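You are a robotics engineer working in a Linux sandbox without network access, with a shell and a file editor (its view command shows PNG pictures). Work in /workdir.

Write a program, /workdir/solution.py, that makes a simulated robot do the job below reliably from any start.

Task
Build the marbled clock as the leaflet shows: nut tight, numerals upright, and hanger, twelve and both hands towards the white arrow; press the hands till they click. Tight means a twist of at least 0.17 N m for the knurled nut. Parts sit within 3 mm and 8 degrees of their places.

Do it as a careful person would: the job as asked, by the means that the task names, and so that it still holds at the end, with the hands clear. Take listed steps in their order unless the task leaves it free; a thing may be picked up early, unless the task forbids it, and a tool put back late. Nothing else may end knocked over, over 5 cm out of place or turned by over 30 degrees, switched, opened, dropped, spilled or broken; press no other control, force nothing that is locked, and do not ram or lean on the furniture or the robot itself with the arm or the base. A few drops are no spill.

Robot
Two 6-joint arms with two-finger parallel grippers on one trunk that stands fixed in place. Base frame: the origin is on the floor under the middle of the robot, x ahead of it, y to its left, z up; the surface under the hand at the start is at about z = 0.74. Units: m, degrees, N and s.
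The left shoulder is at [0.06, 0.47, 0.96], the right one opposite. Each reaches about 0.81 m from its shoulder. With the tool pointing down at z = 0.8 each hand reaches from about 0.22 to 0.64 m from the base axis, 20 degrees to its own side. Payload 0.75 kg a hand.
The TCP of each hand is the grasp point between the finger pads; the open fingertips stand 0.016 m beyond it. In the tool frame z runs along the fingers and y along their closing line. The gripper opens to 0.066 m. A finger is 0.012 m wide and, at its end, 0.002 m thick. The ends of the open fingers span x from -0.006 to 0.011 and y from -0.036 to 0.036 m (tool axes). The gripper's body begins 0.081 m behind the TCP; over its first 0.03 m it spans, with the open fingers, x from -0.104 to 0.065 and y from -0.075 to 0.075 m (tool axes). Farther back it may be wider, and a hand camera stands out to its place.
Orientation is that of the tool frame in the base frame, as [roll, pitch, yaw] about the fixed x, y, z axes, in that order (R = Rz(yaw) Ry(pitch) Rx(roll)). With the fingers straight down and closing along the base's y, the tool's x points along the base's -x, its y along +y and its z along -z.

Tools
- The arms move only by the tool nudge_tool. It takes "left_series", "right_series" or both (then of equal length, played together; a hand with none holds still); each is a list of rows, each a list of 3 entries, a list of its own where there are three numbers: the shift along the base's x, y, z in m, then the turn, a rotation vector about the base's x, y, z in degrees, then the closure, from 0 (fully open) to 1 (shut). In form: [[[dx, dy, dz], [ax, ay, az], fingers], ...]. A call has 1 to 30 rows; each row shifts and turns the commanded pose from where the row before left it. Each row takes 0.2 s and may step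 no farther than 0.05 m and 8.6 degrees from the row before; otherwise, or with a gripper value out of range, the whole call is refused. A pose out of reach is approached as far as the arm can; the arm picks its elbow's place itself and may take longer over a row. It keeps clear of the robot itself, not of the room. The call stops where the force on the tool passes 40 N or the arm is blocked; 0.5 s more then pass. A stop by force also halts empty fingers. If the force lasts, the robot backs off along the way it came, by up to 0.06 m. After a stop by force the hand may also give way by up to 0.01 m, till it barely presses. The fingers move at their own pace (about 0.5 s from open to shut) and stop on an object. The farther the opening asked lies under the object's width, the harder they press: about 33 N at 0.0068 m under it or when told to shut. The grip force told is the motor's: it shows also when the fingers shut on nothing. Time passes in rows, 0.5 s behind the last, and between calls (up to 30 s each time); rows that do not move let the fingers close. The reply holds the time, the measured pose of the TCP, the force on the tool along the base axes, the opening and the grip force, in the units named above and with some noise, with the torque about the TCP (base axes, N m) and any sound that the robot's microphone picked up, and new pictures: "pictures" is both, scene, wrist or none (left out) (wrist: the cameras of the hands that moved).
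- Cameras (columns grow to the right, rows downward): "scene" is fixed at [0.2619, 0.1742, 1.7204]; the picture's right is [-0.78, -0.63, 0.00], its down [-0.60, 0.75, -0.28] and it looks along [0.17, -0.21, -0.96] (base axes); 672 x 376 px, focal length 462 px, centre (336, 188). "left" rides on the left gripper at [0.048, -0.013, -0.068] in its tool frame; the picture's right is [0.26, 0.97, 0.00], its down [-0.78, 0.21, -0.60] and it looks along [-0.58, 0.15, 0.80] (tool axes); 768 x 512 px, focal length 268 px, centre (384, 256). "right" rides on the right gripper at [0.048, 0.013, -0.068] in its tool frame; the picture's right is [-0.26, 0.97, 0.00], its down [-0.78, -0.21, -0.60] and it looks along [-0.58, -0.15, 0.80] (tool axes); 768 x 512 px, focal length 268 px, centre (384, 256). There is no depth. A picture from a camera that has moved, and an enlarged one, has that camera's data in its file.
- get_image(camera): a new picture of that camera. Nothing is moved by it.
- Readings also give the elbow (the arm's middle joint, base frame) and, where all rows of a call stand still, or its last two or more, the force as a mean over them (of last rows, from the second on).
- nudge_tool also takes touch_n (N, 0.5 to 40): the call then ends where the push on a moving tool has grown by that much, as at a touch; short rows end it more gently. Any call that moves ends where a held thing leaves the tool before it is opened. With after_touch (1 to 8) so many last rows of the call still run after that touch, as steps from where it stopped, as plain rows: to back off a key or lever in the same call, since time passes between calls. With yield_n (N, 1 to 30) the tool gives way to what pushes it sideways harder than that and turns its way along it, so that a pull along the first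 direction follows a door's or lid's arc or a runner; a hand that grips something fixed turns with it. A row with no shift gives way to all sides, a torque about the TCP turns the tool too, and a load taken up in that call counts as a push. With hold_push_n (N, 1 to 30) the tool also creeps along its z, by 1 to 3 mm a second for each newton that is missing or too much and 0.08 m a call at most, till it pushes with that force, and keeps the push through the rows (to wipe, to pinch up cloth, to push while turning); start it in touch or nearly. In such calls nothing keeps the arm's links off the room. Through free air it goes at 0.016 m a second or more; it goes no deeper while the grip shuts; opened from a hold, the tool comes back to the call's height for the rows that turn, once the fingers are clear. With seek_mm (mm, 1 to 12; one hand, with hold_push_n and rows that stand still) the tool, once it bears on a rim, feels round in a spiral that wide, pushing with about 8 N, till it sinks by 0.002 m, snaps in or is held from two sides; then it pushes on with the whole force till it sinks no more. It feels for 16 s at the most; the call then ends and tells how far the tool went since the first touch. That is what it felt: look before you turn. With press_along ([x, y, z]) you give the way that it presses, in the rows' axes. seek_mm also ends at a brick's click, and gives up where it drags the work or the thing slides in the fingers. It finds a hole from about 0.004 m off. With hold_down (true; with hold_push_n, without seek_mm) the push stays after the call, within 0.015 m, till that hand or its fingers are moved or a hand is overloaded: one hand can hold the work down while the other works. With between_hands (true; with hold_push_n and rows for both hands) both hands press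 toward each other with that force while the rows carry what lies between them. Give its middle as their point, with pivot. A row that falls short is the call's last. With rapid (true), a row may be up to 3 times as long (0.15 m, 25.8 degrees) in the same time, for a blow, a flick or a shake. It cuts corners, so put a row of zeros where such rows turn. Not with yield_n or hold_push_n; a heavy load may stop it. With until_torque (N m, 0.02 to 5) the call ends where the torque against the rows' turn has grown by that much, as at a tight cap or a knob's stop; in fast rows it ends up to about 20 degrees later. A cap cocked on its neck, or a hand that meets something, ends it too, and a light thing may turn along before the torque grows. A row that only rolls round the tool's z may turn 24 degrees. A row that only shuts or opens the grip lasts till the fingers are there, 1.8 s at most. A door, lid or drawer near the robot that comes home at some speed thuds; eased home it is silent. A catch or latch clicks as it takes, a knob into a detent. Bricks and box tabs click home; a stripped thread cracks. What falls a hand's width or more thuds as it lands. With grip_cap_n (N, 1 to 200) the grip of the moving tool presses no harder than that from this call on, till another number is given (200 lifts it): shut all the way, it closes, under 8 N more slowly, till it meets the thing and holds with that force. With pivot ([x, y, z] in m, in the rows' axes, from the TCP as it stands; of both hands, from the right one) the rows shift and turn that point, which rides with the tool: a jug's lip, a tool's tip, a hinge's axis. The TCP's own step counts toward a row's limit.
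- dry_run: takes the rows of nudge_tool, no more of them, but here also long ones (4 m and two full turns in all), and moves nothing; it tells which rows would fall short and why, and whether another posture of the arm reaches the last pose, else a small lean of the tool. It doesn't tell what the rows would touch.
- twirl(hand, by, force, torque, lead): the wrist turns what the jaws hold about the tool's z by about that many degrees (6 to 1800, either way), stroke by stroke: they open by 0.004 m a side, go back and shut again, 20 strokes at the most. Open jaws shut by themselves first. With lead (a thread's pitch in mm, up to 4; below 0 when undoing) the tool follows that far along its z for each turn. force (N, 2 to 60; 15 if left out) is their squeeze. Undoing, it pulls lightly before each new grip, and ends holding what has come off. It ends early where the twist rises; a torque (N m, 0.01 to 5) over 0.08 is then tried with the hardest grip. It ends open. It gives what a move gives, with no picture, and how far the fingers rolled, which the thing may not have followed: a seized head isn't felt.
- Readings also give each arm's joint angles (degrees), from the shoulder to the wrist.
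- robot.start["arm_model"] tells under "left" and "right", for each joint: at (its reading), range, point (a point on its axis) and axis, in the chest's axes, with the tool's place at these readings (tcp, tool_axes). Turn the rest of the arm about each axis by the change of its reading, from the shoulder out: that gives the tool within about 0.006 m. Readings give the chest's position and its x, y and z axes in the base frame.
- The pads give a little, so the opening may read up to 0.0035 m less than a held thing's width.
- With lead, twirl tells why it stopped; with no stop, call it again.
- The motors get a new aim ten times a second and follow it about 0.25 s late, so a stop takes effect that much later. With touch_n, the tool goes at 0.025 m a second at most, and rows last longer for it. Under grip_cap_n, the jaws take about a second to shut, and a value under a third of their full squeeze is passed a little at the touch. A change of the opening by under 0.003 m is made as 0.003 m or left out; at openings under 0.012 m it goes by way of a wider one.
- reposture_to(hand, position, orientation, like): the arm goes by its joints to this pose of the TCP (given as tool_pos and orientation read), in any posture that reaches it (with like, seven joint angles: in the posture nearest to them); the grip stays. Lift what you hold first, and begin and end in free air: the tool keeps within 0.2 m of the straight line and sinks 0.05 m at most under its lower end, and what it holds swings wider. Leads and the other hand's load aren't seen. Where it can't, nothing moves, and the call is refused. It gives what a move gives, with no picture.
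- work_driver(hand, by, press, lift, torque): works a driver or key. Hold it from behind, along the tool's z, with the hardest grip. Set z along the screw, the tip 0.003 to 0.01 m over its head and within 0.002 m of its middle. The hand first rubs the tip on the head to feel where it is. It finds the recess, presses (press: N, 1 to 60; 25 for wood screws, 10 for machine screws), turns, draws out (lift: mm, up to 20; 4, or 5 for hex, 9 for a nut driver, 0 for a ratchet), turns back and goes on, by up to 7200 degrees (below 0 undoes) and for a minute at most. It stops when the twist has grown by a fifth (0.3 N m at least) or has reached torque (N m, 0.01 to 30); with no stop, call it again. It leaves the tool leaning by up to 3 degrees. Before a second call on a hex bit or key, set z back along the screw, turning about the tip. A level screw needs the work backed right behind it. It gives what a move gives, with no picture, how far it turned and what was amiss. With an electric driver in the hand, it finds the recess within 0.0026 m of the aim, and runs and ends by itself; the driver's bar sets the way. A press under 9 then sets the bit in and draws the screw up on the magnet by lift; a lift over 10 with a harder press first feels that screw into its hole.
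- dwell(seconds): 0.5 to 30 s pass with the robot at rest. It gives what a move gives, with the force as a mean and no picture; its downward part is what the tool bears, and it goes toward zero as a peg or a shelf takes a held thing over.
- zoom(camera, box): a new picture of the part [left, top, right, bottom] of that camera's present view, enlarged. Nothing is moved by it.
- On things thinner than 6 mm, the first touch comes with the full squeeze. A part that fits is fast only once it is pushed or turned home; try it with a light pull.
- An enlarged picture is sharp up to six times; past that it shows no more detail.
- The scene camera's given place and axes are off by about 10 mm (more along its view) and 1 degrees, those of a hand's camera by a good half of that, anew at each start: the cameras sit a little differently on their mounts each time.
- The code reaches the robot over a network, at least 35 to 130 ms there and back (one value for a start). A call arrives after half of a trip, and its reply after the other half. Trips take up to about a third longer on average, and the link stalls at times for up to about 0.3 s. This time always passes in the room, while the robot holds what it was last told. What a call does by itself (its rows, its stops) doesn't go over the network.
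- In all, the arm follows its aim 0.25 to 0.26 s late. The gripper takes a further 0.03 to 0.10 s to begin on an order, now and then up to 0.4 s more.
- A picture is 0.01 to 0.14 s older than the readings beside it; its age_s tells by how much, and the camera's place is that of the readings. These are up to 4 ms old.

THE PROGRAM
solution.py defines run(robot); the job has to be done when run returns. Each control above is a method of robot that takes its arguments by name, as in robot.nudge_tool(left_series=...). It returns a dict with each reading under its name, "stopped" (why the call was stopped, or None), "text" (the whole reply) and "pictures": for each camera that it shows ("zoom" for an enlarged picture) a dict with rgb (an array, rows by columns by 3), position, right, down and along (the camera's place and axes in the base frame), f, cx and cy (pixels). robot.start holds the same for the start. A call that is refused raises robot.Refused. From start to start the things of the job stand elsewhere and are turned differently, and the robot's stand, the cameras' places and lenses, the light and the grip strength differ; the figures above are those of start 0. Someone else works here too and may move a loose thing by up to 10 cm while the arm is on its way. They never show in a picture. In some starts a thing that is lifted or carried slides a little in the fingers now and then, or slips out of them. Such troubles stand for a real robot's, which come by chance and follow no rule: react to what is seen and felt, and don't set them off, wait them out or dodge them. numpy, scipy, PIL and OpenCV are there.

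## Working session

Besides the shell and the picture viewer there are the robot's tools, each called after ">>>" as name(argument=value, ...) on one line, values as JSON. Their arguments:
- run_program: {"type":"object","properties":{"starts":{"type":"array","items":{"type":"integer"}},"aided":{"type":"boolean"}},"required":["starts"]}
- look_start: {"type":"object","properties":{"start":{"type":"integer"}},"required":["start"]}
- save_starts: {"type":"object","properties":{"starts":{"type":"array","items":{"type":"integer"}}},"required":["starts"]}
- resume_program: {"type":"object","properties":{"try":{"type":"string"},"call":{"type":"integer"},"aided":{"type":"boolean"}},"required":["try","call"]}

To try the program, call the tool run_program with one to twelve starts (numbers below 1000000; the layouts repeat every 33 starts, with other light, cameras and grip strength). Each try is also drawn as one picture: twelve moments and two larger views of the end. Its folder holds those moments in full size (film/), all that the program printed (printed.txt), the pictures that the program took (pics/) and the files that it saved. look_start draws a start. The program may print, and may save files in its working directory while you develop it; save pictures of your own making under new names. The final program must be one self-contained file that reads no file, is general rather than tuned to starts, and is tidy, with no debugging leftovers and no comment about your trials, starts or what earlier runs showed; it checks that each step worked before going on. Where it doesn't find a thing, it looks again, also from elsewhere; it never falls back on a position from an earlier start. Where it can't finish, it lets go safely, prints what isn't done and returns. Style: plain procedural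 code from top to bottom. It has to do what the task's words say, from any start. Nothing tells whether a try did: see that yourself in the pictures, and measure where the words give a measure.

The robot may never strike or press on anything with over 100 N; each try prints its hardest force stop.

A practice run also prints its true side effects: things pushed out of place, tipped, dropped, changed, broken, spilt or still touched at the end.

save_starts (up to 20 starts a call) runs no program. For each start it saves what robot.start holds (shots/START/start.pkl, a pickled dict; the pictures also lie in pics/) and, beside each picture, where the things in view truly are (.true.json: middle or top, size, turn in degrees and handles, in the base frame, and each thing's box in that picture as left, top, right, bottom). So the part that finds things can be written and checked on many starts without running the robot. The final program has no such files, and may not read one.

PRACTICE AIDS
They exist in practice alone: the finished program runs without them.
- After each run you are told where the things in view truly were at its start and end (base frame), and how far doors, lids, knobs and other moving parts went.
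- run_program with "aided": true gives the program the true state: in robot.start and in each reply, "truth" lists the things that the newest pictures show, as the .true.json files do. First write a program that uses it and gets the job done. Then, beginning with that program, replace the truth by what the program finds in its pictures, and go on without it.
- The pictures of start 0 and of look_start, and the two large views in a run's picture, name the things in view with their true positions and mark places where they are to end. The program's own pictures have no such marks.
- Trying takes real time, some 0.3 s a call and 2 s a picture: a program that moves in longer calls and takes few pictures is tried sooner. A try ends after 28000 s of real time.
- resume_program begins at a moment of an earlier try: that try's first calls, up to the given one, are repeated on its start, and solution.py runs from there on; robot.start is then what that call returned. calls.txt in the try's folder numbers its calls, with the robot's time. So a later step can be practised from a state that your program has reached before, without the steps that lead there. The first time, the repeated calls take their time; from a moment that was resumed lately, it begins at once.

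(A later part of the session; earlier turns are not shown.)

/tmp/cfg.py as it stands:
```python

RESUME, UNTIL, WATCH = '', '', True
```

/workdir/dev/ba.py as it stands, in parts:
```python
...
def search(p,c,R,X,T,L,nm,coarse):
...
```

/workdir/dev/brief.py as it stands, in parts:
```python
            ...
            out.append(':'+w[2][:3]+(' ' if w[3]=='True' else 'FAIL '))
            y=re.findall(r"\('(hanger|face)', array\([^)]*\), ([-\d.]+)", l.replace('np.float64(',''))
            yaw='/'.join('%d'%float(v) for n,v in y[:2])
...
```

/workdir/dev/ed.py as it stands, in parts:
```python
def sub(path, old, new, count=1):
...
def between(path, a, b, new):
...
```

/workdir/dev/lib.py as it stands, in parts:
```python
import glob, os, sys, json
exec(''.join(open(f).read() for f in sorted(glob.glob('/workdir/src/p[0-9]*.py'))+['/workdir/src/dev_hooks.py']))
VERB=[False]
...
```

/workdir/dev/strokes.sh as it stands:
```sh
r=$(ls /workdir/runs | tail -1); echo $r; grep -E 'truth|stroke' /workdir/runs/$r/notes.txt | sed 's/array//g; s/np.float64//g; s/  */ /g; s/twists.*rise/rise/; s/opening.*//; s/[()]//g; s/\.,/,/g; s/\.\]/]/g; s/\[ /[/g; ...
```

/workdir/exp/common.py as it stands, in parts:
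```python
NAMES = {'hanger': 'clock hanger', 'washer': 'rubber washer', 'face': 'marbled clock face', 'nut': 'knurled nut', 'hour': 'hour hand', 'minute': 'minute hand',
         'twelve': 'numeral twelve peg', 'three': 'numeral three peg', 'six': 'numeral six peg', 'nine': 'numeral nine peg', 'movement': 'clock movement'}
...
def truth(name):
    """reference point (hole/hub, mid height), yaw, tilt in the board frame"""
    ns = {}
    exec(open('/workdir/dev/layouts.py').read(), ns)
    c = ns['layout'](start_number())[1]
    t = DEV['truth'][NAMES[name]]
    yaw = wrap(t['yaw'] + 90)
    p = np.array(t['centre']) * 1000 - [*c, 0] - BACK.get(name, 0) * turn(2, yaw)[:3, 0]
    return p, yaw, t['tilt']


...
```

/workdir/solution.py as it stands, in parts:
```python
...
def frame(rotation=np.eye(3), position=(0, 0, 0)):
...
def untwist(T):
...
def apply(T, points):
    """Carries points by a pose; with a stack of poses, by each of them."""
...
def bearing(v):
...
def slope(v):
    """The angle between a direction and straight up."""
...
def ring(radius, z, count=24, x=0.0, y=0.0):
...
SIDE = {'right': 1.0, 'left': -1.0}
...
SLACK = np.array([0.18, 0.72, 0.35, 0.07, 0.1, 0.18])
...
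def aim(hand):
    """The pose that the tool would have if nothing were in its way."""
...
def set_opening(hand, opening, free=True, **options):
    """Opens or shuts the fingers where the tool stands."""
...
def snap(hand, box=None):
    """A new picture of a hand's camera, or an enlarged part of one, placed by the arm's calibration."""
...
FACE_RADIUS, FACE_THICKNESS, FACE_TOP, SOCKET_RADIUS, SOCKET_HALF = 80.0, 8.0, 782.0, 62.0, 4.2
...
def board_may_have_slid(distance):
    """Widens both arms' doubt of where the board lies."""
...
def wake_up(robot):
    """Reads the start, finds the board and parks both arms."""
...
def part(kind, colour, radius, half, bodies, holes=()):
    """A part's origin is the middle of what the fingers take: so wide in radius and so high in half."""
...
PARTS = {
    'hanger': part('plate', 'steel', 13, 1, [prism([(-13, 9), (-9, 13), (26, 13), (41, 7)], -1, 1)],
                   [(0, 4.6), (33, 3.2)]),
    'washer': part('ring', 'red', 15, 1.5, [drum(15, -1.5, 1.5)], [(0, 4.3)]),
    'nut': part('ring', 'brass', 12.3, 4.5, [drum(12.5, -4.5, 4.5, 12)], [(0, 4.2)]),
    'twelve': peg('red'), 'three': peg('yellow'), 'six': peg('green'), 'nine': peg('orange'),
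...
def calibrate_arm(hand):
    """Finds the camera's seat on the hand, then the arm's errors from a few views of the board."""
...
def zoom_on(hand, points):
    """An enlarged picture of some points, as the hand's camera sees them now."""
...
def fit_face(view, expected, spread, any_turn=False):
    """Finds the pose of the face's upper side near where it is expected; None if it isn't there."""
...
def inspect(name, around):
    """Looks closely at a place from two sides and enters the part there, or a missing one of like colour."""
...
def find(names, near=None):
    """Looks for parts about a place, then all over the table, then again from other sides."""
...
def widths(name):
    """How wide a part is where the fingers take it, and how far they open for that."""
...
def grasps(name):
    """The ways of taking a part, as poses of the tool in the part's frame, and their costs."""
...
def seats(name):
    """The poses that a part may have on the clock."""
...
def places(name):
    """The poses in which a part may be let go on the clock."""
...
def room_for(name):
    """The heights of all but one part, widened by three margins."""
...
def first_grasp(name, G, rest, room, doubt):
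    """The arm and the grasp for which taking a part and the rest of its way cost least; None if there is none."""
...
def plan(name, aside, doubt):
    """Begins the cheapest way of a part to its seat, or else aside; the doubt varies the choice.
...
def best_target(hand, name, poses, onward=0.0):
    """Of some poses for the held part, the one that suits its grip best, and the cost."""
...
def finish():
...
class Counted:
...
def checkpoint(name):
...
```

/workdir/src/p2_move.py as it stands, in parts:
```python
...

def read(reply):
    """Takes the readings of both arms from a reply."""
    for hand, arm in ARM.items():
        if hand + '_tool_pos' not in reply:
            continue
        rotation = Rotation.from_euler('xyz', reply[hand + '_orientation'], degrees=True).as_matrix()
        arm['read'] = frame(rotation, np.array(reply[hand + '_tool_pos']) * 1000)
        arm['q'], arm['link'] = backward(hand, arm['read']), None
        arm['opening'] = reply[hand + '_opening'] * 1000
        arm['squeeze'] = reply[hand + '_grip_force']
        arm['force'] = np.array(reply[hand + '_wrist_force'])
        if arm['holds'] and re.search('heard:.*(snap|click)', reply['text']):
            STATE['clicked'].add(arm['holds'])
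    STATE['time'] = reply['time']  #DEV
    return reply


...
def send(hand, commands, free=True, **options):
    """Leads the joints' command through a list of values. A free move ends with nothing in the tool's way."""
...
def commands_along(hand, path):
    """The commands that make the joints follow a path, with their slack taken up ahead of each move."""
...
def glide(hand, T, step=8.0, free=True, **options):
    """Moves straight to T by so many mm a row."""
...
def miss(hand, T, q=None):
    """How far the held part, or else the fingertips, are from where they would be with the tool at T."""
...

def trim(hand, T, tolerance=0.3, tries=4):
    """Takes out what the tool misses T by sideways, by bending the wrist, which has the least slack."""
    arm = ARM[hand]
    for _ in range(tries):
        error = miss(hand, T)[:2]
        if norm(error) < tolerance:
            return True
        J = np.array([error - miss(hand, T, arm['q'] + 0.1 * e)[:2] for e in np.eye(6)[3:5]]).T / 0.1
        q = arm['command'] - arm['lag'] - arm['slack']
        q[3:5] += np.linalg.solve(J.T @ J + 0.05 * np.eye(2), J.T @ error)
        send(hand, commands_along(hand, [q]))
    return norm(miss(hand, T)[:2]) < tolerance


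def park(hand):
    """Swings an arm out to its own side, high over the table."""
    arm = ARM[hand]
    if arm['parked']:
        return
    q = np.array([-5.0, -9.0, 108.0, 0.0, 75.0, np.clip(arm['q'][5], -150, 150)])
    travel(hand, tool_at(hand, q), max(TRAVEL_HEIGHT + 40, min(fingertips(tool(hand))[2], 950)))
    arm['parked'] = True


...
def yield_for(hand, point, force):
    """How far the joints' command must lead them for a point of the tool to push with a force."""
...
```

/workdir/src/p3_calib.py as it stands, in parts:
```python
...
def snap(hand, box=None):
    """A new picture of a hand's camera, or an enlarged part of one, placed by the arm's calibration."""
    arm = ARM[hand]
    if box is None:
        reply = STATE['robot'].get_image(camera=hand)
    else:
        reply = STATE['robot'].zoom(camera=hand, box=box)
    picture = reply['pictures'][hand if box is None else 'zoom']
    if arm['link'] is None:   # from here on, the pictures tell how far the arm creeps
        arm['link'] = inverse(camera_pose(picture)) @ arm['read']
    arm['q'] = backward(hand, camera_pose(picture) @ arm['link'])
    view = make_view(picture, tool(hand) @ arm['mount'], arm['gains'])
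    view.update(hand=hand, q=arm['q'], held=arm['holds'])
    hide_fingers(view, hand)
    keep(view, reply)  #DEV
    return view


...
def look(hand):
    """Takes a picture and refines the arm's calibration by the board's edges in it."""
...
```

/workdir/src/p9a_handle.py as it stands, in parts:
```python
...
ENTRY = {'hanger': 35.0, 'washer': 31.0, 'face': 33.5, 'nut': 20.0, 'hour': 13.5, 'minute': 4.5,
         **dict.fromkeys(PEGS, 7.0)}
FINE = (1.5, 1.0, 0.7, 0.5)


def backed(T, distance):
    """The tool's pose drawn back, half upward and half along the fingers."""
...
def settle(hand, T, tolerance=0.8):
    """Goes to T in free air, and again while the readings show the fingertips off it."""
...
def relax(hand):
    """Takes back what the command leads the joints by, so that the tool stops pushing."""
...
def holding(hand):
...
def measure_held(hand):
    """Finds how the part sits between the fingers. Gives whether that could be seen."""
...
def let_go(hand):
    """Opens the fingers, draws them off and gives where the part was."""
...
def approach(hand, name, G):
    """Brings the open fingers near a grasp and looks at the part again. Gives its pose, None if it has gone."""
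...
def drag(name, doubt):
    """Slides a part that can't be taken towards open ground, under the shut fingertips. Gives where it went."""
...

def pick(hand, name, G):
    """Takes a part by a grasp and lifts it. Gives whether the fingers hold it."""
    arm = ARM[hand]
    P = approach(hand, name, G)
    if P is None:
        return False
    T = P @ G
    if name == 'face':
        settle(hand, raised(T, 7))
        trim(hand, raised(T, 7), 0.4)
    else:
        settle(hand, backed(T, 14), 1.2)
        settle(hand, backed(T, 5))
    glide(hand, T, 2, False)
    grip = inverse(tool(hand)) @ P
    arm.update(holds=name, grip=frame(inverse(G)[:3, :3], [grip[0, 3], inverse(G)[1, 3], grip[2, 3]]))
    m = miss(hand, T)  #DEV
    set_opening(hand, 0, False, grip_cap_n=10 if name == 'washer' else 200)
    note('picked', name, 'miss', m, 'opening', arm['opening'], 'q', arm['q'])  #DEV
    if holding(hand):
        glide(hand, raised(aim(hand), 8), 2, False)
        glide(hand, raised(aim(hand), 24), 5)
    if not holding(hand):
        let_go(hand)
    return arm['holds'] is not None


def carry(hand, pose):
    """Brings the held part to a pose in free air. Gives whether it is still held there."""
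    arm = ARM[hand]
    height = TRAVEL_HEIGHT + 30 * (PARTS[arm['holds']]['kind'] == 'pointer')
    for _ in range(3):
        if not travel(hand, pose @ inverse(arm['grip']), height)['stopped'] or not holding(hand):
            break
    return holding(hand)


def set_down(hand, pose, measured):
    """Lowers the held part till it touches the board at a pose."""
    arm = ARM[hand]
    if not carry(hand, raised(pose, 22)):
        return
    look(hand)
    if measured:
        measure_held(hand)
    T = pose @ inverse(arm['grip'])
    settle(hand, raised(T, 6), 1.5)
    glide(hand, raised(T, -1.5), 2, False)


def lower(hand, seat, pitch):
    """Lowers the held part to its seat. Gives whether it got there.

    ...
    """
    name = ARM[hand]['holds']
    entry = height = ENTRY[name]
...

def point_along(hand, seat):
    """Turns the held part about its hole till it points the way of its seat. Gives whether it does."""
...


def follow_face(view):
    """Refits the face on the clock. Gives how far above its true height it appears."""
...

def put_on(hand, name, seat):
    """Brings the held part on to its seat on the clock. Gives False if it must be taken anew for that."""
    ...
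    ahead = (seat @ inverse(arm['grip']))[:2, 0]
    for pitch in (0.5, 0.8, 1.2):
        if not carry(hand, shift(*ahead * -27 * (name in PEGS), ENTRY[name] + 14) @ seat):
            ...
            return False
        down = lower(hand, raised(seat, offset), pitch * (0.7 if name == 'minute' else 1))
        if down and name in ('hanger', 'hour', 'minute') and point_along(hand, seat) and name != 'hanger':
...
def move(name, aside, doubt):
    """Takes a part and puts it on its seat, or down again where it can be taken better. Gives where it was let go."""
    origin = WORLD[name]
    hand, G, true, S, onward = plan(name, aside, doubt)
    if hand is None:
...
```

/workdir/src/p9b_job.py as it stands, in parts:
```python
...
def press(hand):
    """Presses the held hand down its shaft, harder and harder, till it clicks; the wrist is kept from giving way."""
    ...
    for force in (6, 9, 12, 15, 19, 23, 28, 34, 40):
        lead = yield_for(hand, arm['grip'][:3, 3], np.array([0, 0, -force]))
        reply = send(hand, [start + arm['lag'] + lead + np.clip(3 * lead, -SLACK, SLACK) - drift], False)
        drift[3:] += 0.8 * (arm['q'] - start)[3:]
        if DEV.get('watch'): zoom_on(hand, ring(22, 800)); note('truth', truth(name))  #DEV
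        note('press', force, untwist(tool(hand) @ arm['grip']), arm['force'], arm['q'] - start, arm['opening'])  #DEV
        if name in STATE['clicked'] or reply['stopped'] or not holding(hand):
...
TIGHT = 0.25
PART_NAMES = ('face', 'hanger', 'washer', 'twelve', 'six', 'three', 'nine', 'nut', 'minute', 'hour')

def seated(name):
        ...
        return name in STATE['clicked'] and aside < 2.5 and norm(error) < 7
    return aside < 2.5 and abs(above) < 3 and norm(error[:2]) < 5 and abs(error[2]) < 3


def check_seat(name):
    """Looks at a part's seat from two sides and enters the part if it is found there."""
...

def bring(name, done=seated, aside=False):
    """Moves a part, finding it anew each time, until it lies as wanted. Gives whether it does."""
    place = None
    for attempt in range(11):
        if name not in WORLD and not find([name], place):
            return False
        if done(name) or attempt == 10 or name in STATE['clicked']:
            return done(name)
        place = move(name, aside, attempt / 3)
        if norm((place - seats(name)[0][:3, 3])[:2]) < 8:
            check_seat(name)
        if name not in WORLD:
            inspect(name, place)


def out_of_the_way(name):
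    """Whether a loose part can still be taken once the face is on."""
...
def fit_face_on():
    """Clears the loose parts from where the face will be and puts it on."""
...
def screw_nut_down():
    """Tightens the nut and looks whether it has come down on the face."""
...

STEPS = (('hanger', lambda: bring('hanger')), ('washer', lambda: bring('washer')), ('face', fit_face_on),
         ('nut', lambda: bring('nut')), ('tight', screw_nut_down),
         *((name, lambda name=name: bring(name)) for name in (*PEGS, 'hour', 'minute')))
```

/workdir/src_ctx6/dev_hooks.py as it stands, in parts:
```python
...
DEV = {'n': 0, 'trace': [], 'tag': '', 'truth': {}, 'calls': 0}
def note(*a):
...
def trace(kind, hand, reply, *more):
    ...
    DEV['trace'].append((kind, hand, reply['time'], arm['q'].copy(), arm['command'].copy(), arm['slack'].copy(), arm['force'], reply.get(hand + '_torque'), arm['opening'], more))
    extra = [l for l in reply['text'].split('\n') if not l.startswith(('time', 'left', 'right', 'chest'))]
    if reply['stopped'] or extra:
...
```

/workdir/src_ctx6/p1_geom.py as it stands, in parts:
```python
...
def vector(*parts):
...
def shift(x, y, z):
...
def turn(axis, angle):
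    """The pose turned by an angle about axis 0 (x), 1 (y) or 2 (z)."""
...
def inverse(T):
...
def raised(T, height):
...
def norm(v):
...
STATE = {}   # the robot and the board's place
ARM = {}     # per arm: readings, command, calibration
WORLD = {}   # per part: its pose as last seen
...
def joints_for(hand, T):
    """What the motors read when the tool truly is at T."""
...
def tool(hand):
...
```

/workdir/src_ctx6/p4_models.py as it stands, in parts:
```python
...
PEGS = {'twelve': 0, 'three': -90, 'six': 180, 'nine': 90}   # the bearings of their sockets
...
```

```bash
cd /workdir; rm -rf src_ctx7; cp -r src src_ctx7; cat dev/ed.py; cat > /tmp/e.py <<'E'
import sys; sys.path.insert(0,'/workdir/dev')
from ed import *
between('src/p2_move.py','def trim(','def park(','''def wrist_bend(hand, way):
    """How the wrist's first two joints must bend to take the held part, or the fingertips, so far sideways."""
    q, T = ARM[hand]['q'], tool(hand)
    levers = np.array([-miss(hand, T, q + 0.1 * e)[:2] for e in np.eye(6)[3:5]]) / 0.1
    return np.r_[0, 0, 0, np.linalg.solve(levers @ levers.T + 0.05 * np.eye(2), levers @ way[:2]), 0]


def trim(hand, T, tolerance):
    """Takes out what the tool misses T by sideways, by bending the wrist, which has the least slack."""
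    arm = ARM[hand]
    for _ in range(4):
        if norm(miss(hand, T)[:2]) > tolerance:
            q = arm['command'] - arm['lag'] - arm['slack'] + wrist_bend(hand, miss(hand, T))
            send(hand, commands_along(hand, [q]))


''')
between('src/p9a_handle.py','def lower(','def point_along(','''def lower(hand, seat):
    """Lowers the held part to its seat. Gives whether it got there.

    The arm pushes it down lightly, while the wrist keeps it over the seat and, where it is held up,
    slides it round in a widening spiral, pulling as hard as the friction needs.
    """
    arm = ARM[hand]
    name, point, T = arm['holds'], arm['grip'][:3, 3], seat @ inverse(arm['grip'])
    settle(hand, raised(T, ENTRY[name] + 9), 2.0)
    error = miss(hand, T)
    wanted = lowest = -error[2]
    stuck, pull = 0, 0.5
    while holding(hand) and stuck < 30:
        height, radius = -error[2], 0.3 + 0.08 * stuck
        if height < min(1 + 0.6 * stuck, 3.4):
            return True
        wanted = max(min(wanted, height - 3 - stuck / 10), -3 - stuck / 10)
        q = joints_for(hand, raised(T, wanted))
        q[3:5] += (arm['q'] - joints_for(hand, raised(T, wanted if stuck else height)))[3:5]
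        q[5] += 2.5 * np.sin(stuck) * (name in PEGS and stuck > 3)
        path = [q + wrist_bend(hand, error)]
        if stuck:
            push = vector(0, 0, 0.6 * (wanted - height))
            path = [q + wrist_bend(hand, error + radius * way) + WRIST * yield_for(hand, point, push + pull * way)
                    for way in turn(2, 120 * stuck + np.array([0, 40, 80]))[:, :3, 0]]
        send(hand, commands_along(hand, path), wanted > ENTRY[name] + 2 and not stuck)
        slid, error = norm((miss(hand, T) - error)[:2]), miss(hand, T)
        note('lower', stuck, 'wanted', wanted, 'height', -error[2], 'off', -error[:2], 'pull', pull, 'F', arm['force'])  #DEV
        pull = np.clip(pull + 0.3 * (1.73 * radius - slid) * (stuck > 0), 0, 2.5)
        stuck, lowest = (0, -error[2]) if -error[2] < lowest - 1.3 else (stuck + 1, lowest)
    return False


''')
sub('src/p9a_handle.py','FINE = (1.5, 1.0, 0.7, 0.5)\n','FINE = (1.5, 1.0, 0.7, 0.5)\nWRIST = np.array([0, 0, 0, 1, 1, 0])\n')
sub('src/p9a_handle.py','for pitch in (0.5, 0.8, 1.2):','for _ in range(3):')
sub('src/p9a_handle.py',"lower(hand, raised(seat, offset), pitch * (0.7 if name == 'minute' else 1))","lower(hand, raised(seat, offset))")
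sub('src/dev_hooks.py',"'right', 'chest'))]","'right', 'chest', 'stops so far'))]")
# sounds in every reply
sub('src/p2_move.py','''        if arm['holds'] and re.search('heard:.*(snap|click)', reply['text']):
            STATE['clicked'].add(arm['holds'])
''','')
sub('src/p2_move.py','''def read(reply):
    """Takes the readings of both arms from a reply."""
''','''def listen(reply):
    """Notes a click of the part that is being handled."""
    if re.search('heard:.*(snap|click)', reply['text']):
        STATE['clicked'].add(STATE['handling'])
        note('HEARD', STATE['handling'], reply['text'][-200:].split('\\n')[-1], 'left_tool_pos' in reply or 'right_tool_pos' in reply)  #DEV


def read(reply):
    """Takes the readings of both arms from a reply."""
    listen(reply)
''')
sub('src/p3_calib.py',"    picture = reply['pictures'][hand if box is None else 'zoom']\n","    listen(reply)\n    picture = reply['pictures'][hand if box is None else 'zoom']\n")
sub('src/p9a_handle.py',"    origin = WORLD[name]\n","    origin, STATE['handling'] = WORLD[name], name\n")
E
python3 /tmp/e.py; grep -n "clicked" src/*.py; awk '/^def wake_up/,/^$^/' src/p3_calib.py | head -30
```

```text
def sub(path, old, new, count=1):
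    path = '/workdir/' + path
    s = open(path).read()
    assert s.count(old) >= 1, (path, old)
    open(path, 'w').write(s.replace(old, new, count))
def between(path, a, b, new):
    path = '/workdir/' + path
    s = open(path).read()
    open(path, 'w').write(s[:s.index(a)] + new + (s[s.index(b):] if b else ''))
src/p2_move.py:14:        STATE['clicked'].add(STATE['handling'])
src/p3_calib.py:420:                 clicked=set(), random=np.random.default_rng(0))
src/p9b_job.py:101:        if name in STATE['clicked'] or reply['stopped'] or not holding(hand):
src/p9b_job.py:112:    """Whether a part was last seen on its seat; a hand must have clicked."""
src/p9b_job.py:121:        return name in STATE['clicked'] and aside < 2.5 and norm(error) < 7
src/p9b_job.py:157:        if done(name) or attempt == 10 or name in STATE['clicked']:
def wake_up(robot):
    """Reads the start, finds the board and parks both arms."""
    STATE.clear()
    WORLD.clear()
    STATE.update(robot=robot, face_on=False, board_from_base=np.eye(4), leaflet=(shift(185, 0, TABLE), 330),
                 clicked=set(), random=np.random.default_rng(0))
    for hand in SIDE:
        ARM[hand] = {'x': np.zeros(24), 'P': np.diag(ERROR_SPREAD ** 2), 'seen_at': np.zeros(6), 'asked': WIDEST,
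                     'parked': False, 'slack': np.zeros(6), 'lag': np.zeros(6), 'holds': None, 'gains': 1.0}
    read(robot.start)
    for hand, arm in ARM.items():
        assume_command(hand, arm['q'], False)
        arm['given_mount'] = arm['mount'] = inverse(arm['read']) @ camera_pose(robot.start['pictures'][hand])
        arm['errors'] = arm_errors(hand, arm['x'])
        arm['lens'] = {'f': robot.start['pictures'][hand]['f'], 'centre': np.array([383.5, 255.5])}
    for hand in SIDE:
        park(hand)
    found = find_board(robot.start['pictures']) or find_board(
        {camera: robot.get_image(camera=camera)['pictures'][camera] for camera in ('scene', 'left', 'right')})
    for hand, arm in ARM.items():
        arm['errors'] = arm_errors(hand, arm['x'])
    return found
```

```bash
cd /workdir; sed -i "s/clicked=set(), random/clicked=set(), handling=None, random/" src/p3_calib.py; cat > exp/e20.py <<'E'


real_lower = lower


def lower(hand, seat):
    arm = ARM[hand]
    name = arm['holds']
    for trial, size in enumerate((0, 0.8, 1.5, 0)[3 * (name in ('face', 'six', 'nine')):]):
        bias = turn(2, STATE['random'].random() * 360)[:3, 0] * size
        calls, t0 = DEV['calls'], STATE['time']
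        ok = real_lower(hand, shift(*bias) @ seat)
        note('trial', name, size, ok, 'calls', DEV['calls'] - calls, 'time', STATE['time'] - t0, 'at', -miss(hand, seat @ inverse(arm['grip'])))
        if (size == 0 and (trial or name in ('face', 'six', 'nine'))) or name in STATE['clicked'] or not holding(hand):
            return ok
        relax(hand)
        glide(hand, raised(tool(hand), miss(hand, seat @ inverse(arm['grip']))[2] + ENTRY[name] + 10), 3, False)
        carry(hand, raised(seat, ENTRY[name] + 14))
        view = look(hand)
        before = WORLD['face'][:3, 3].copy()
        if STATE['face_on']:
            follow_face(view)
            seat = shift(*(WORLD['face'][:3, 3] - before)) @ seat
        measure_held(hand)
    return ok
E
printf "\nRESUME, UNTIL, WATCH = '', '', False\n" > /tmp/cfg.py; ./build.sh "exp/common.py /tmp/cfg.py exp/full.py exp/e20.py"
```

```text
(no output)
```

>>> run_program(starts=[2,22], aided=true)

```text
start 2: the program ran to its end; ended at 1788 s after 1507 calls; force stops 0; side effects: none; picture: runs/042_start2/film.png
truly, at the start (base frame, m): clock hanger middle [0.555, -0.085, 0.761], turned -90.0 degrees; rubber washer middle [0.555, -0.15, 0.761], turned 90.0 degrees; marbled clock face middle [0.45, 0.255, 0.786], turned -65.0 degrees; numeral twelve peg middle [0.422, 0.133, 0.76], turned 144.0 degrees; numeral three peg middle [0.444, -0.028, 0.76], turned -34.0 degrees; numeral six peg middle [0.541, -0.233, 0.76], turned 112.0 degrees; numeral nine peg middle [0.365, -0.117, 0.76], turned -4.0 degrees; knurled nut middle [0.324, -0.054, 0.756], turned 29.0 degrees; hour hand middle [0.427, -0.194, 0.756], turned -24.0 degrees; minute hand middle [0.63, -0.164, 0.745], turned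 -8.0 degrees; folded paint shirt middle [0.43, -0.385, 0.771], turned -89.0 degrees; clock movement middle [0.45, 0.05, 0.78], turned -90.0 degrees; folded paint shirt middle [0.44, -0.381, 0.75], turned -91.0 degrees; green lesson board middle [0.45, 0.05, 0.761], turned -90.0 degrees; thin pin middle [0.336, 0.435, 0.774], turned 90.0 degrees
truly, at the end (base frame, m): marbled clock face middle [0.449, 0.05, 0.778], turned -88.0 degrees; numeral twelve peg middle [0.511, 0.052, 0.783], turned -88.0 degrees; numeral three peg middle [0.452, -0.012, 0.783], turned -88.0 degrees; numeral six peg middle [0.388, 0.047, 0.783], turned -88.0 degrees; numeral nine peg middle [0.447, 0.111, 0.783], turned -88.0 degrees; knurled nut middle [0.449, 0.05, 0.786], turned 41.0 degrees; hour hand middle [0.461, 0.05, 0.797], turned -89.0 degrees; minute hand middle [0.47, 0.049, 0.808], turned -91.0 degrees; thin pin middle [0.416, 0.475, 0.774], turned 90.0 degrees; thin pin middle [0.455, 0.476, 0.774], turned 90.0 degrees; thin pin middle [0.336, 0.435, 0.774], turned 90.0 degrees; thick pin middle [0.374, 0.435, 0.774], turned 90.0 degrees; thick pin middle [0.415, 0.436, 0.774], turned 90.0 degrees; pin block middle [0.395, 0.455, 0.753], turned -90.0 degrees; folded paint shirt middle [0.43, -0.385, 0.771], turned -89.0 degrees; folded paint shirt middle [0.44, -0.381, 0.75], turned -91.0 degrees

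start 22: the program ran to its end; ended at 1727 s after 1450 calls; force stops 0; side effects: none; picture: runs/042_start22/film.png
truly, at the start (base frame, m): clock hanger middle [0.505, -0.085, 0.761], turned -90.0 degrees; rubber washer middle [0.505, -0.15, 0.761], turned 90.0 degrees; marbled clock face middle [0.4, 0.255, 0.786], turned -65.0 degrees; numeral twelve peg middle [0.372, 0.159, 0.76], turned 151.0 degrees; numeral three peg middle [0.453, 0.16, 0.76], turned -128.0 degrees; numeral six peg middle [0.3, 0.069, 0.76], turned -132.0 degrees; numeral nine peg middle [0.282, -0.125, 0.76], turned 36.0 degrees; knurled nut middle [0.503, -0.238, 0.756], turned -89.0 degrees; hour hand middle [0.575, 0.076, 0.747], turned -109.0 degrees; minute hand middle [0.518, 0.066, 0.757], turned -163.0 degrees; thin pin middle [0.286, 0.435, 0.774], turned 90.0 degrees; thick pin middle [0.324, 0.435, 0.774], turned 90.0 degrees; thick pin middle [0.365, 0.436, 0.774], turned 90.0 degrees; clock movement middle [0.4, 0.05, 0.78], turned -90.0 degrees; green lesson board middle [0.4, 0.05, 0.761], turned -90.0 degrees; thin pin middle [0.366, 0.475, 0.774], turned 90.0 degrees
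truly, at the end (base frame, m): marbled clock face middle [0.4, 0.049, 0.778], turned -91.0 degrees; numeral twelve peg middle [0.462, 0.049, 0.783], turned -91.0 degrees; numeral three peg middle [0.399, -0.013, 0.783], turned -91.0 degrees; numeral six peg middle [0.338, 0.05, 0.783], turned -91.0 degrees; numeral nine peg middle [0.401, 0.111, 0.783], turned -91.0 degrees; knurled nut middle [0.4, 0.05, 0.786], turned -38.0 degrees; hour hand middle [0.412, 0.05, 0.797], turned -89.0 degrees; minute hand middle [0.421, 0.05, 0.808], turned -89.0 degrees; thin pin middle [0.405, 0.476, 0.774], turned 90.0 degrees; thin pin middle [0.366, 0.475, 0.774], turned 90.0 degrees; thick pin middle [0.365, 0.436, 0.774], turned 90.0 degrees; thick pin middle [0.324, 0.435, 0.774], turned 90.0 degrees; guide peg middle [0.324, 0.475, 0.765], turned 90.0 degrees; thin pin middle [0.286, 0.435, 0.774], turned 90.0 degrees; thick pin middle [0.285, 0.474, 0.774], turned 90.0 degrees; pin block middle [0.345, 0.455, 0.753], turned -90.0 degrees
```

```bash
cd /workdir; for s in 2 22; do grep -E " (trial|HEARD) " runs/042_start$s/notes.txt | sed 's/array//g; s/np.float64//g; s/  */ /g; s/\[ /[/g; s/^ //' | cut -d' ' -f3- | sed 's/calls //; s/time [0-9.]* //' | awk '{if($1!=p)printf "\n%s: ",$1; p=$1; $1=""; printf "%s |",$0}'; echo; done
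```

```text
hanger:  0 True 11 at [-1.01 0.37 0.2 ] | 0.8 True 34 at [-1.57 -1.09 0.54] | 1.5 True 12 at [0.98 1.01 0.71] | 0 True 13 at [0.66 1.49 0.76] |
washer:  0 True 17 at [-1.16 -0.77 -1.71] | 0.8 True 24 at [-1.42 -0.2 -2.19] | 1.5 True 35 at [0.82 -0.86 -1.98] | 0 True 16 at [0.15 -0.25 0.37] |
face:  0 True 18 at [-0.61 0.9 0.85] |
nut:  0 True 12 at [0.32 -0.53 1.52] | 0.8 True 14 at [0.41 -0.38 1.55] | 1.5 True 16 at [0.44 -0.42 1.3 ] | 0 True 13 at [0.52 -0.51 1.58] |
twelve:  0 True 10 at [0.23 -0.28 2.34] | 0.8 True 9 at [-0.33 1.06 2.53] | 1.5 True 31 at [1.09 0.23 2.61] | 0 True 14 at [1.32 -0.63 2.7 ] |
three:  0 True 9 at [0.52 -0.39 1.15] | 0.8 True 6 at [0.41 -0.42 1. ] | 1.5 True 23 at [-0.24 1.77 2.44] | 0 True 8 at [0.69 -0.26 1.58] |
six:  0 True 6 at [-0.54 0.15 1.62] |
nine:  0 True 6 at [0.37 -0.53 -0.36] |
hour:  0 True 20 at [-0.3 -0.49 1.04] | 0.8 True 10 at [1.29 0.42 1.13] | 1.5 True 15 at [-0.05 1.04 1.56] | 0 True 13 at [0.35 0.26 1.34] | heard: snap True |
minute:  0 True 23 at [0.03 -0.47 0.83] | 0.8 True 7 at [0.77 0.79 0.47] | 1.5 False 34 at [-1.88 0.79 4.56] | 0 True 22 at [0.61 -0.47 0.38] | heard: snap True |

hanger:  0 True 13 at [-0.07 0.16 -0.78] | 0.8 True 13 at [-0.36 -1.11 0.85] | 1.5 True 17 at [1.11 1.34 -0.26] | 0 True 22 at [-0.59 0.71 0.46] |
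washer:  0 True 17 at [-0.06 0.22 -1.31] | 0.8 True 19 at [-0.87 -0.84 -1.28] | 1.5 True 30 at [1.49 -0.2 1.17] | 0 True 15 at [0.49 0.34 -0.36] |
face:  0 True 18 at [-0.69 -0.38 -1.09] |
nut:  0 True 20 at [0.41 -0.43 1.55] | 0.8 True 13 at [0.81 -0.74 1.77] | 1.5 True 16 at [0.13 -0.2 1.54] | 0 True 14 at [0.53 0.13 1.32] |
twelve:  0 True 11 at [0.32 -0.23 1.47] | 0.8 True 10 at [0.09 0.23 1.53] | 1.5 True 19 at [-0.46 0.49 2.72] | 0 True 18 at [-0.75 0.86 3.1 ] |
three:  0 True 10 at [-0.03 -0.19 0.77] | 0.8 True 11 at [0.08 -0.45 0.74] | 1.5 True 13 at [0.15 -0.53 0.87] | 0 True 9 at [0.09 -0. 0.52] |
six:  0 True 10 at [-0.2 0.99 1.59] |
nine:  0 True 8 at [-0.27 -0.49 0.56] |
hour:  0 True 10 at [0. 0.48 1.42] | 0.8 True 13 at [0.12 0.24 1.01] | 1.5 True 17 at [-0.36 -0.73 1.15] | 0 True 10 at [-0.17 0.25 1.46] | heard: snap True |
minute:  0 True 18 at [-1.48 0.56 0.11] | 0.8 True 5 at [0.75 0.42 0.98] | 1.5 True 14 at [0.42 0.8 0.91] | 0 True 7 at [-0.23 0.82 1.43] | heard: snap True |
```

```bash
cd /workdir; grep -h "picked" runs/04[12]_*/notes.txt | awk '{for(i=1;i<=NF;i++) if($i=="opening") print $3, int($(i+1)+0.5)}' | sort | uniq -c | awk '{printf "%s:%s(%s) ",$2,$3,$1}'; echo; cat > /tmp/e.py <<'E'
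import sys; sys.path.insert(0,'/workdir/dev')
from ed import *
H='src/p9a_handle.py'
between(H,'def pick(','def carry(','''def take_hold(hand, name, G, true=True):
    """Shuts the fingers on a part. Gives whether they hold it; for a true grasp, by the width that it has there."""
    arm = ARM[hand]
    P = approach(hand, name, G)
    if P is None:
        return False
    T = P @ G
    if name == 'face':
        settle(hand, raised(T, 7))
        trim(hand, raised(T, 7), 0.4)
    else:
        settle(hand, backed(T, 14), 1.2)
        settle(hand, backed(T, 5))
    glide(hand, T, 2, False)
    grip = inverse(tool(hand)) @ P
    arm.update(holds=name, grip=frame(inverse(G)[:3, :3], [grip[0, 3], inverse(G)[1, 3], grip[2, 3]]))
    m = miss(hand, T)  #DEV
    set_opening(hand, 0, False, grip_cap_n=10 if name == 'washer' else 200)
    note('picked', name, 'miss', m, 'opening', arm['opening'], 'q', arm['q'])  #DEV
    if not holding(hand) or true and arm['opening'] < 0.6 * widths(name)[0]:
        let_go(hand)
    return arm['holds'] is not None


def pick(hand, name, G, true):
    """Takes a part by a grasp and lifts it. Gives whether the fingers hold it."""
    if take_hold(hand, name, G, true):
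        glide(hand, raised(aim(hand), 8), 2, False)
        glide(hand, raised(aim(hand), 24), 5)
        if holding(hand):
            return True
        let_go(hand)
    return False


''')
sub(H,'''    if measured:
        measure_held(hand)
    T = pose''','''    planned = arm['grip']
    if measured and measure_held(hand) and best_target(hand, arm['holds'], pose[None])[1] == np.inf:
        arm['grip'] = planned
    T = pose''')
sub(H,"    settle(hand, raised(T, ENTRY[name] + 9), 2.0)\n","")
between(H,'def put_on(',None,'''def sight_seat(hand, name, near):
    """Looks at the clock and the held part. Gives its place that is most like a pose; None if the grip won't do."""
    DEV['tag'] = 'over_' + name  #DEV
    view = look(hand)
    offset = follow_face(view) if STATE['face_on'] else 0.0
    if not measure_held(hand):
        return None
    seat, cost = best_target(hand, name, places(name), 10 * abs(places(name) - near)[:, :3, :3].max((1, 2)))
    return raised(seat, offset) if np.isfinite(cost) else None


def bring_home(hand, name, seat):
    """Lowers the held part to its seat, points it, and presses it if it is a hand. Gives whether it is down."""
    kind = PARTS[name]['kind']
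    down = lower(hand, seat)
    if down and kind not in ('ring', 'peg') and point_along(hand, seat) and kind == 'pointer':
        press(hand)
    board_may_have_slid(1.0)
    return down


def put_on(hand, name, seat):
    """Carries the held part on to the clock. Gives False if it must be set down and taken anew for that."""
    arm = ARM[hand]
    ahead = (seat @ inverse(arm['grip']))[:2, 0]
    for _ in range(3):
        if carry(hand, shift(*ahead * -27 * (name in PEGS), ENTRY[name] + 14) @ seat):
            seat = sight_seat(hand, name, seat)
        if seat is None or not holding(hand):
            break
        settle(hand, raised(seat, ENTRY[name] + 9) @ inverse(arm['grip']), 2.0)
        if bring_home(hand, name, seat) or not holding(hand):
            return True
        relax(hand)
        glide(hand, raised(tool(hand), miss(hand, seat @ inverse(arm['grip']))[2] + ENTRY[name] + 10), 3, False)
    return not holding(hand)


def move(name, aside, doubt):
    """Takes a part and puts it on its seat, or down again where it can be taken better. Gives where it was let go."""
    origin = STATE['origin'] = WORLD[name]
    hand, G, true, S, onward = plan(name, aside, doubt)
    if hand is None:
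        return drag(name, doubt)
    if not pick(hand, name, G, true):
        return apply(origin, PARTS[name]['core'])
    measured = true and measure_held(hand)
    grip = ARM[hand]['grip']
    seat, direct = best_target(hand, name, places(name))
    stage, staged = best_target(hand, name, S, onward)
    note('targets', name, 'direct', direct, 'staged', staged, measured)  #DEV
    if aside or not measured or direct >= staged or not put_on(hand, name, seat):
        ARM[hand]['grip'] = grip
        set_down(hand, stage if np.isfinite(staged) else origin, measured)
    return let_go(hand)


def is_fast(hand):
    """Pulls the held part up a little and puts it back. Gives whether the clock came along."""
    start = aim(hand)
    glide(hand, raised(start, 7), 2, False)
    T = fit_face(snap(hand), raised(WORLD['face'], 3), [1.5, 1.5, 4, 2, 2, 3])
    glide(hand, start, 2, False)
    note('fast', None if T is None else untwist(T))  #DEV
    return T is not None and T[2, 3] > FACE_TOP + 2.5


def reseat(name, doubt):
    """Brings home a part that is on the shaft already, without taking it off. Gives where it is."""
    pose = STATE['origin'] = WORLD[name]
    hand, G = first_grasp(name, *grasps(name), room_for(name), doubt)
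    note('reseat', name, hand, untwist(pose))  #DEV
    if hand and take_hold(hand, name, G):
        if PARTS[name]['kind'] == 'pointer' and name not in STATE['clicked'] and is_fast(hand):
            STATE['clicked'].add(name)
        seat = sight_seat(hand, name, pose)
        if seat is not None:
            bring_home(hand, name, seat)
        let_go(hand)
    return pose[:3, 3]
''')
J='src/p9b_job.py'
sub(J,'''        lead = yield_for(hand, arm['grip'][:3, 3], np.array([0, 0, -force]))
        reply = send(hand, [start + arm['lag'] + lead + np.clip(3 * lead, -SLACK, SLACK) - drift], False)
        drift[3:] += 0.8 * (arm['q'] - start)[3:]
        if DEV.get('watch'): zoom_on(hand, ring(22, 800)); note('truth', truth(name))  #DEV
''','''        if name in STATE['clicked'] or not holding(hand):
            break
        lead = yield_for(hand, arm['grip'][:3, 3], np.array([0, 0, -force]))
        if send(hand, [start + arm['lag'] + lead + np.clip(3 * lead, -SLACK, SLACK) - drift], False)['stopped']:
            break
        drift[3:] += 0.8 * (arm['q'] - start)[3:]
''')
sub(J,'''        if name in STATE['clicked'] or reply['stopped'] or not holding(hand):
            break
''','')
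sub(J,'''    return aside < 2.5 and abs(above) < 3 and norm(error[:2]) < 5 and abs(error[2]) < 3
''','''    if kind == 'plate':   # the parts over it will press it flat
        return aside < 2.5 and above < 8 and norm(error[:2]) < 12 and abs(error[2]) < 3
    return aside < 2.5 and abs(above) < 3 and norm(error[:2]) < 5 and abs(error[2]) < 3


def on_shaft(name):
    """Whether a part was last seen threaded on the shaft and about level, or has clicked on to it."""
    T = WORLD[name]
    tilt = slope(T[:3, 2])
    level = tilt < 20 or tilt > 160 and PARTS[name]['kind'] == 'ring'
    return name in STATE['clicked'] or name not in PEGS and level and norm(T[:2, 3] - seats(name)[0][:2, 3]) < 8
''')
between(J,'def bring(','def out_of_the_way(','''def bring(name, done=seated, aside=False):
    """Moves a part, finding it anew each time, until it lies as wanted. Gives whether it does."""
    STATE['handling'], place = name, None
    for attempt in range(13):
        if name not in WORLD and not find([name], place):
            return False
        if done(name) or attempt == 12:
            return done(name)
        place = reseat(name, attempt / 3) if on_shaft(name) and not aside else move(name, aside, attempt / 3)
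        if norm((place - seats(name)[0][:3, 3])[:2]) < 8:
            check_seat(name)
        if name not in WORLD:
            inspect(name, place)


''')
between(J,'STEPS = ((',None,'''def fit(name):
    """Does the leaflet's step for a part. Gives whether it has worked."""
    if name == 'face':
        return fit_face_on()
    return bring(name) and (name != 'nut' or screw_nut_down())


def withdraw():
    """Puts back whatever is still held and takes both arms away from the clock."""
    for hand, arm in ARM.items():
        if arm['holds']:
            if norm(STATE['origin'][:2, 3]) > 10:
                set_down(hand, STATE['origin'], False)
            let_go(hand)
    for hand in SIDE:
        park(hand)


def run(robot):
    robot = Counted(robot)  #DEV
    to_do = list(STEPS)
    try:
        if not (wake_up(robot) and calibrate_arm('left') and calibrate_arm('right')):
            print('The lesson board was not found.')
        else:
            find(PART_NAMES)
            checkpoint('found')  #DEV
            while to_do and fit(to_do[0]):
                done_step(to_do[0], True)  #DEV
                to_do.pop(0)
            if to_do: done_step(to_do[0], False)  #DEV
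    except robot.Refused as refusal:
        print('The robot refused a move:', refusal)
    withdraw()
    finish()  #DEV
    if to_do:
        print('Not done:', ', '.join(STEPS[name] for name in to_do) + '.')
    elif abs(bearing(WORLD['face'][:3, 0])) > 8:
        print('Not done: the parts are on, but the twelve does not point the way of the arrow.')
    else:
        print('The clock is built.')
''')
sub(J,"PART_NAMES = (","""STEPS = {'hanger': 'hanger on the shaft', 'washer': 'washer on the shaft', 'face': 'face on the shaft',
         'nut': 'nut on and tight', **{name: f'numeral {name} in its socket' for name in PEGS},
         'hour': 'hour hand pressed on', 'minute': 'minute hand pressed on'}
PART_NAMES = (""")
open('/workdir/exp/common.py','a').write('''

def done_step(name, ok):
    note('STEP', name, ok, *[(n, *truth(n)) for n in ('movement', 'hanger', 'face', name) if NAMES.get(n) in DEV['truth']])
    if ok:
        checkpoint(name)
''')
E
python3 /tmp/e.py; cat > dev.sh <<'E'
#!/bin/bash
cd /workdir; ./build.sh "exp/common.py $1"
E
chmod +x dev.sh; ./dev.sh; python3 -m pyflakes solution.py 2>&1 | head; cat dev/lib.py | head -30; grep -E "nut" runs/041_start9/notes.txt | grep -v " pic " | cut -c1-200 | head -12
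```

```text
face:13(14) hanger:25(14) hanger:5(1) hanger:6(1) hour:0(1) hour:15(19) hour:16(1) hour:7(1) hour:8(5) minute:0(1) minute:15(2) minute:16(27) nine:19(9) nine:20(6) nine:21(1) nut:0(1) nut:22(9) nut:23(2) nut:24(5) nut:8(1) six:19(4) six:20(15) three:19(8) three:20(17) twelve:19(9) twelve:20(12) washer:25(2) washer:26(6) washer:27(5) washer:28(1) washer:29(1) 
python3.13: No module named pyflakes
import glob, os, sys, json
exec(''.join(open(f).read() for f in sorted(glob.glob('/workdir/src/p[0-9]*.py'))+['/workdir/src/dev_hooks.py']))
VERB=[False]
def note(*a):
    if VERB[0]: print(*[round(float(x), 2) if isinstance(x, (float, np.floating)) else x for x in a])
def load(f,state=True):
    d=pickle.load(open(f,'rb'))
    if state:
        STATE.update(leaflet=(shift(185,0,TABLE),330),random=np.random.default_rng(0));STATE.update(d['STATE']);ARM.update(d['ARM']);WORLD.clear();WORLD.update(d['WORLD']);DEV['truth']=d['truth']
    if 'view' not in d: return d
    v=d['view'];v['rgb']=cv2.imdecode(d['png'],1)[...,::-1].astype(np.float32);v['hidden']=np.zeros(v['rgb'].shape[:2],np.uint8)
    if v['hand']!='scene': hide_fingers(v,v['hand'])
    v['truth']=d['truth'];v.setdefault('held',None);return v
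def save(f,im): cv2.imwrite('/workdir/pics/'+f,np.clip(im,0,255).astype(np.uint8)[...,::-1])
def tile(ims,nc,sc=1):
    h=max(i.shape[0] for i in ims);w=max(i.shape[1] for i in ims)
    W=np.zeros((h*((len(ims)+nc-1)//nc),w*nc,3),np.float32)
    for k,i in enumerate(ims): W[k//nc*h:k//nc*h+i.shape[0],k%nc*w:k%nc*w+i.shape[1]]=i if i.ndim==3 else i[...,None]
    return W if sc==1 else cv2.resize(W,None,fx=sc,fy=sc,interpolation=cv2.INTER_AREA if sc<1 else cv2.INTER_CUBIC)
def dots(im,uv,col=(255,0,255),r=1.0,k=1):
    for u,v in np.reshape(uv,(-1,2)):
        if abs(u)<3000 and abs(v)<3000: cv2.circle(im,(int(((u+.5)*k-.5)*16),int(((v+.5)*k-.5)*16)),int(r*16),col,-1,cv2.LINE_AA,4)
    return im
def label(im,t,col=(255,255,0)):
    im=np.ascontiguousarray(np.clip(im,0,255).astype(np.uint8));cv2.putText(im,str(t),(3,14),0,0.45,(0,0,0),3,cv2.LINE_AA);cv2.putText(im,str(t),(3,14),0,0.45,col,1,cv2.LINE_AA);return im
def flat(view,T,x0,x1,y0,y1,k=8,grid=5):
    """resample the plane z=0 of frame T; x to the right, y up"""
    xs=x0+(np.arange((x1-x0)*k)+.5)/k;ys=y1-(np.arange((y1-y0)*k)+.5)/k
    X=np.stack(np.broadcast_arrays(xs[None,:],ys[:,None],0.),-1)
    im=np.ascontiguousarray(np.clip(sample(view['rgb'],project(view,apply(T,X))),0,255).astype(np.uint8))
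 166.4 search nut [-151.23 -241.38  760.73] tilt 21.77 outline 0.54 share 0.29 gap 1.98 0.31 0.57
 174.2 search nut [203.04  18.66 749.5 ] tilt 0.0 outline 0.3 share 0.16 gap -4.54 0.14 0.25
 174.2 try nut [162.04 -76.87 757.  ] 1.85
 180.4 search nut [166.27 -81.95 752.35] tilt 49.44 outline 0.79 share 0.96 gap -0.8 0.96 1.36
 180.4 try minute [ 78.45 -20.63 757.  ] 0.31
 185.9 search minute [ 77.76 -18.98 757.49] tilt 0.01 outline 0.99 share 0.68 gap -1.08 0.7 1.18
 352.8 cover minute [0.42 0.99 1.   0.71]
 352.8 cover nut [0.   0.85 0.84 0.  ]
 352.8 plan minute left total 10.52 rest 8.08 lean 25.01 G [-7.23  2.99 10.83] [-0.38 -0.92  0.  ]
 369.8 again minute [ 0.24  0.25  0.37 -1.06 -0.12 -0.06] 0.98 0.98
 379.2 picked minute miss [-0.93 -0.99 -1.36] opening 15.6 q [ 36.78  57.42  56.21  22.55  46.75 144.5 ]
 382.2 held minute [ 0.21 -0.1  -0.58 -0.72 -0.29 -0.44] outline 0.88 share 0.92 match 1.0 opening 15.6
```

```bash
cd /workdir; for d in runs/04[12]_*; do grep -E "check hanger|STEP hanger" $d/notes.txt | sed 's/array//g; s/np.float64//g; s/  */ /g; s/\[ /[/g' | sed -E "s/.*check hanger (\[[^]]*\]) share ([0-9.]*).*/\1 \2/; s/.*STEP.*\('hanger', \((\[[^]]*\])\), ([-0-9.]*), ([0-9.]*)\)$/ -> \1 \2 \3/" | tr '\n' ' '; echo; done; grep -E "nut" runs/041_start9/notes.txt | grep -v " pic " | sed 's/  */ /g'| cut -c1-160 | tail -n +9 | grep -v "^ 3[5-9]" | head -14; grep " pic .*nut" runs/041_start9/notes.txt | awk '{printf "%s:%s ",$3,$5}' | cut -c1-600
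```

```text
[0.09 -0.26 0.84 1.76 1.51 -0.64] 0.84  -> [0. , -0.24, 770. ] 1.0 0 
[0. 0.67 1.53 -4.69 0.62 0.08] 0.72  -> [0.01, 0.51, 770. ] 2.0 0 
[0.22 -0.47 1.14 0.2 1.54 0.23] 0.69  -> [0.01, -0.49, 770. ] 2.0 0 
[-0.24 -0.17 1.74 -4.48 1.36 1.12] 0.76  -> [0.01, 0.51, 770. ] 2.0 0 
[-0.8 0.12 1.2 -3.79 1.49 1.08] 0.83  -> [-0.99, 0.51, 770. ] 2.0 0 
[0.91 -0.3 2.29 -1.83 2.91 0.61] 0.6  -> [1.01, -0.49, 770. ] 2.0 0 
[0.01 0.98 2.58 -4.47 2.43 0.93] 0.61 [-0.39 -0.67 14. -2.28 2.1 -1.67] 0.48  -> [-116.67, -256.23, 770. ] 144.0 0 
[0.08 -1.3 0.73 1.69 1.3 -1.42] 0.74  -> [0., -1., 770.] 0.0 0 
[-0.81 -1.01 1.46 -4.11 1.55 0.63] 0.83  -> [-0.99, -0.49, 770. ] 2.0 0 
[0.47 -1.13 0.42 1.44 1.87 0.53] 0.57  -> [0.01, -0.49, 770. ] 2.0 0 
[0.04 0.07 0.72 1.35 1.54 -0.16] 0.69  -> [0. , -0.24, 770. ] 1.0 0 
[-0.81 -0.28 0.7 -4.1 1.42 -1.17] 0.86  -> [-1., 0., 770.] 0.0 0 
[-0.02 0.41 1.52 -3.9 1.74 1.94] 0.79  -> [0.02, 0.27, 770. ] 3.0 0 
[-0.42 -0.23 1.8 -4.02 1.64 0.11] 0.76  -> [0. , -0.24, 770. ] 1.0 0 
 411.4 search minute [-120.25 44.1 757.5 ] tilt 0.03 outline 0.98 share 0.76 gap 0.59 0.69 1.25
 495.2 plan nut right total inf rest 6.75 lean 44.03 G [ 4.45 0. -12.77] [ 0. -1. -0.]
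 495.2 plan nut right total 17.7 rest 13.96 lean 40.0 G [-17.06 -2.2 2.68] [ 0.17 -0.93 0.32]
 512.7 again nut [ 0.03 -0.57 -1.44 -0.24 0.25 0.17] 0.92 0.98
 521.6 picked nut miss [ 0.17 -0.57 -1.68] opening 0.0 q [ 40. 65.69 45.31 -16.63 33.22 -152.37]
 532.0 search nut [186.61 -76.61 744.51] tilt 0.0 outline 0.93 share 0.92 gap -0.0 0.95 1.4
 532.0 plan nut right total inf rest 6.75 lean -5.0 G [ 4.45 0. -12.77] [ 0. -1. -0.]
 532.0 plan nut right total inf rest inf lean -55.0 G [ 6.97 -0.62 12.84] [-0.09 -1. -0. ]
 532.0 plan drag nut right inf 3.0 [20. 0. 0.] 0.0 10.0
 541.0 search nut [186.51 -76.59 744.51] tilt 0.01 outline 0.9 share 0.89 gap -0.13 0.95 1.37
 541.0 plan nut right total inf rest 6.75 lean -5.0 G [ 4.45 0. -12.77] [ 0. -1. -0.]
 541.0 plan nut right total inf rest inf lean -55.0 G [ 6.98 -0.61 12.84] [-0.09 -1. -0. ]
 541.0 plan drag nut right inf 3.0 [20. 0. 0.] 0.0 10.0
 550.2 search nut [186.57 -76.51 744.51] tilt 0.0 outline 0.9 share 0.94 gap 0.41 0.95 1.39
40:inspect_nut 41:inspect_nut 42:inspect_nut 43:inspect_nut 44:inspect_minute 45:inspect_minute 46:inspect_minute 47:inspect_minute 77:pick_minute 78:pick_minute 79:held_minute 80:held_minute 81:held_minute 82:inspect_minute 83:inspect_minute 84:inspect_minute 85:inspect_minute 93:pick_nut 94:pick_nut 95:inspect_nut 96:inspect_nut 97:inspect_nut 98:inspect_nut 99:inspect_nut 100:inspect_nut 101:inspect_nut 102:inspect_nut 103:inspect_nut 104:inspect_nut 105:inspect_nut 106:inspect_nut 107:inspect_nut 108:inspect_nut 109:inspect_nut 110:inspect_nut 111:inspect_nut 112:inspect_nut 113:inspect_nu
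```

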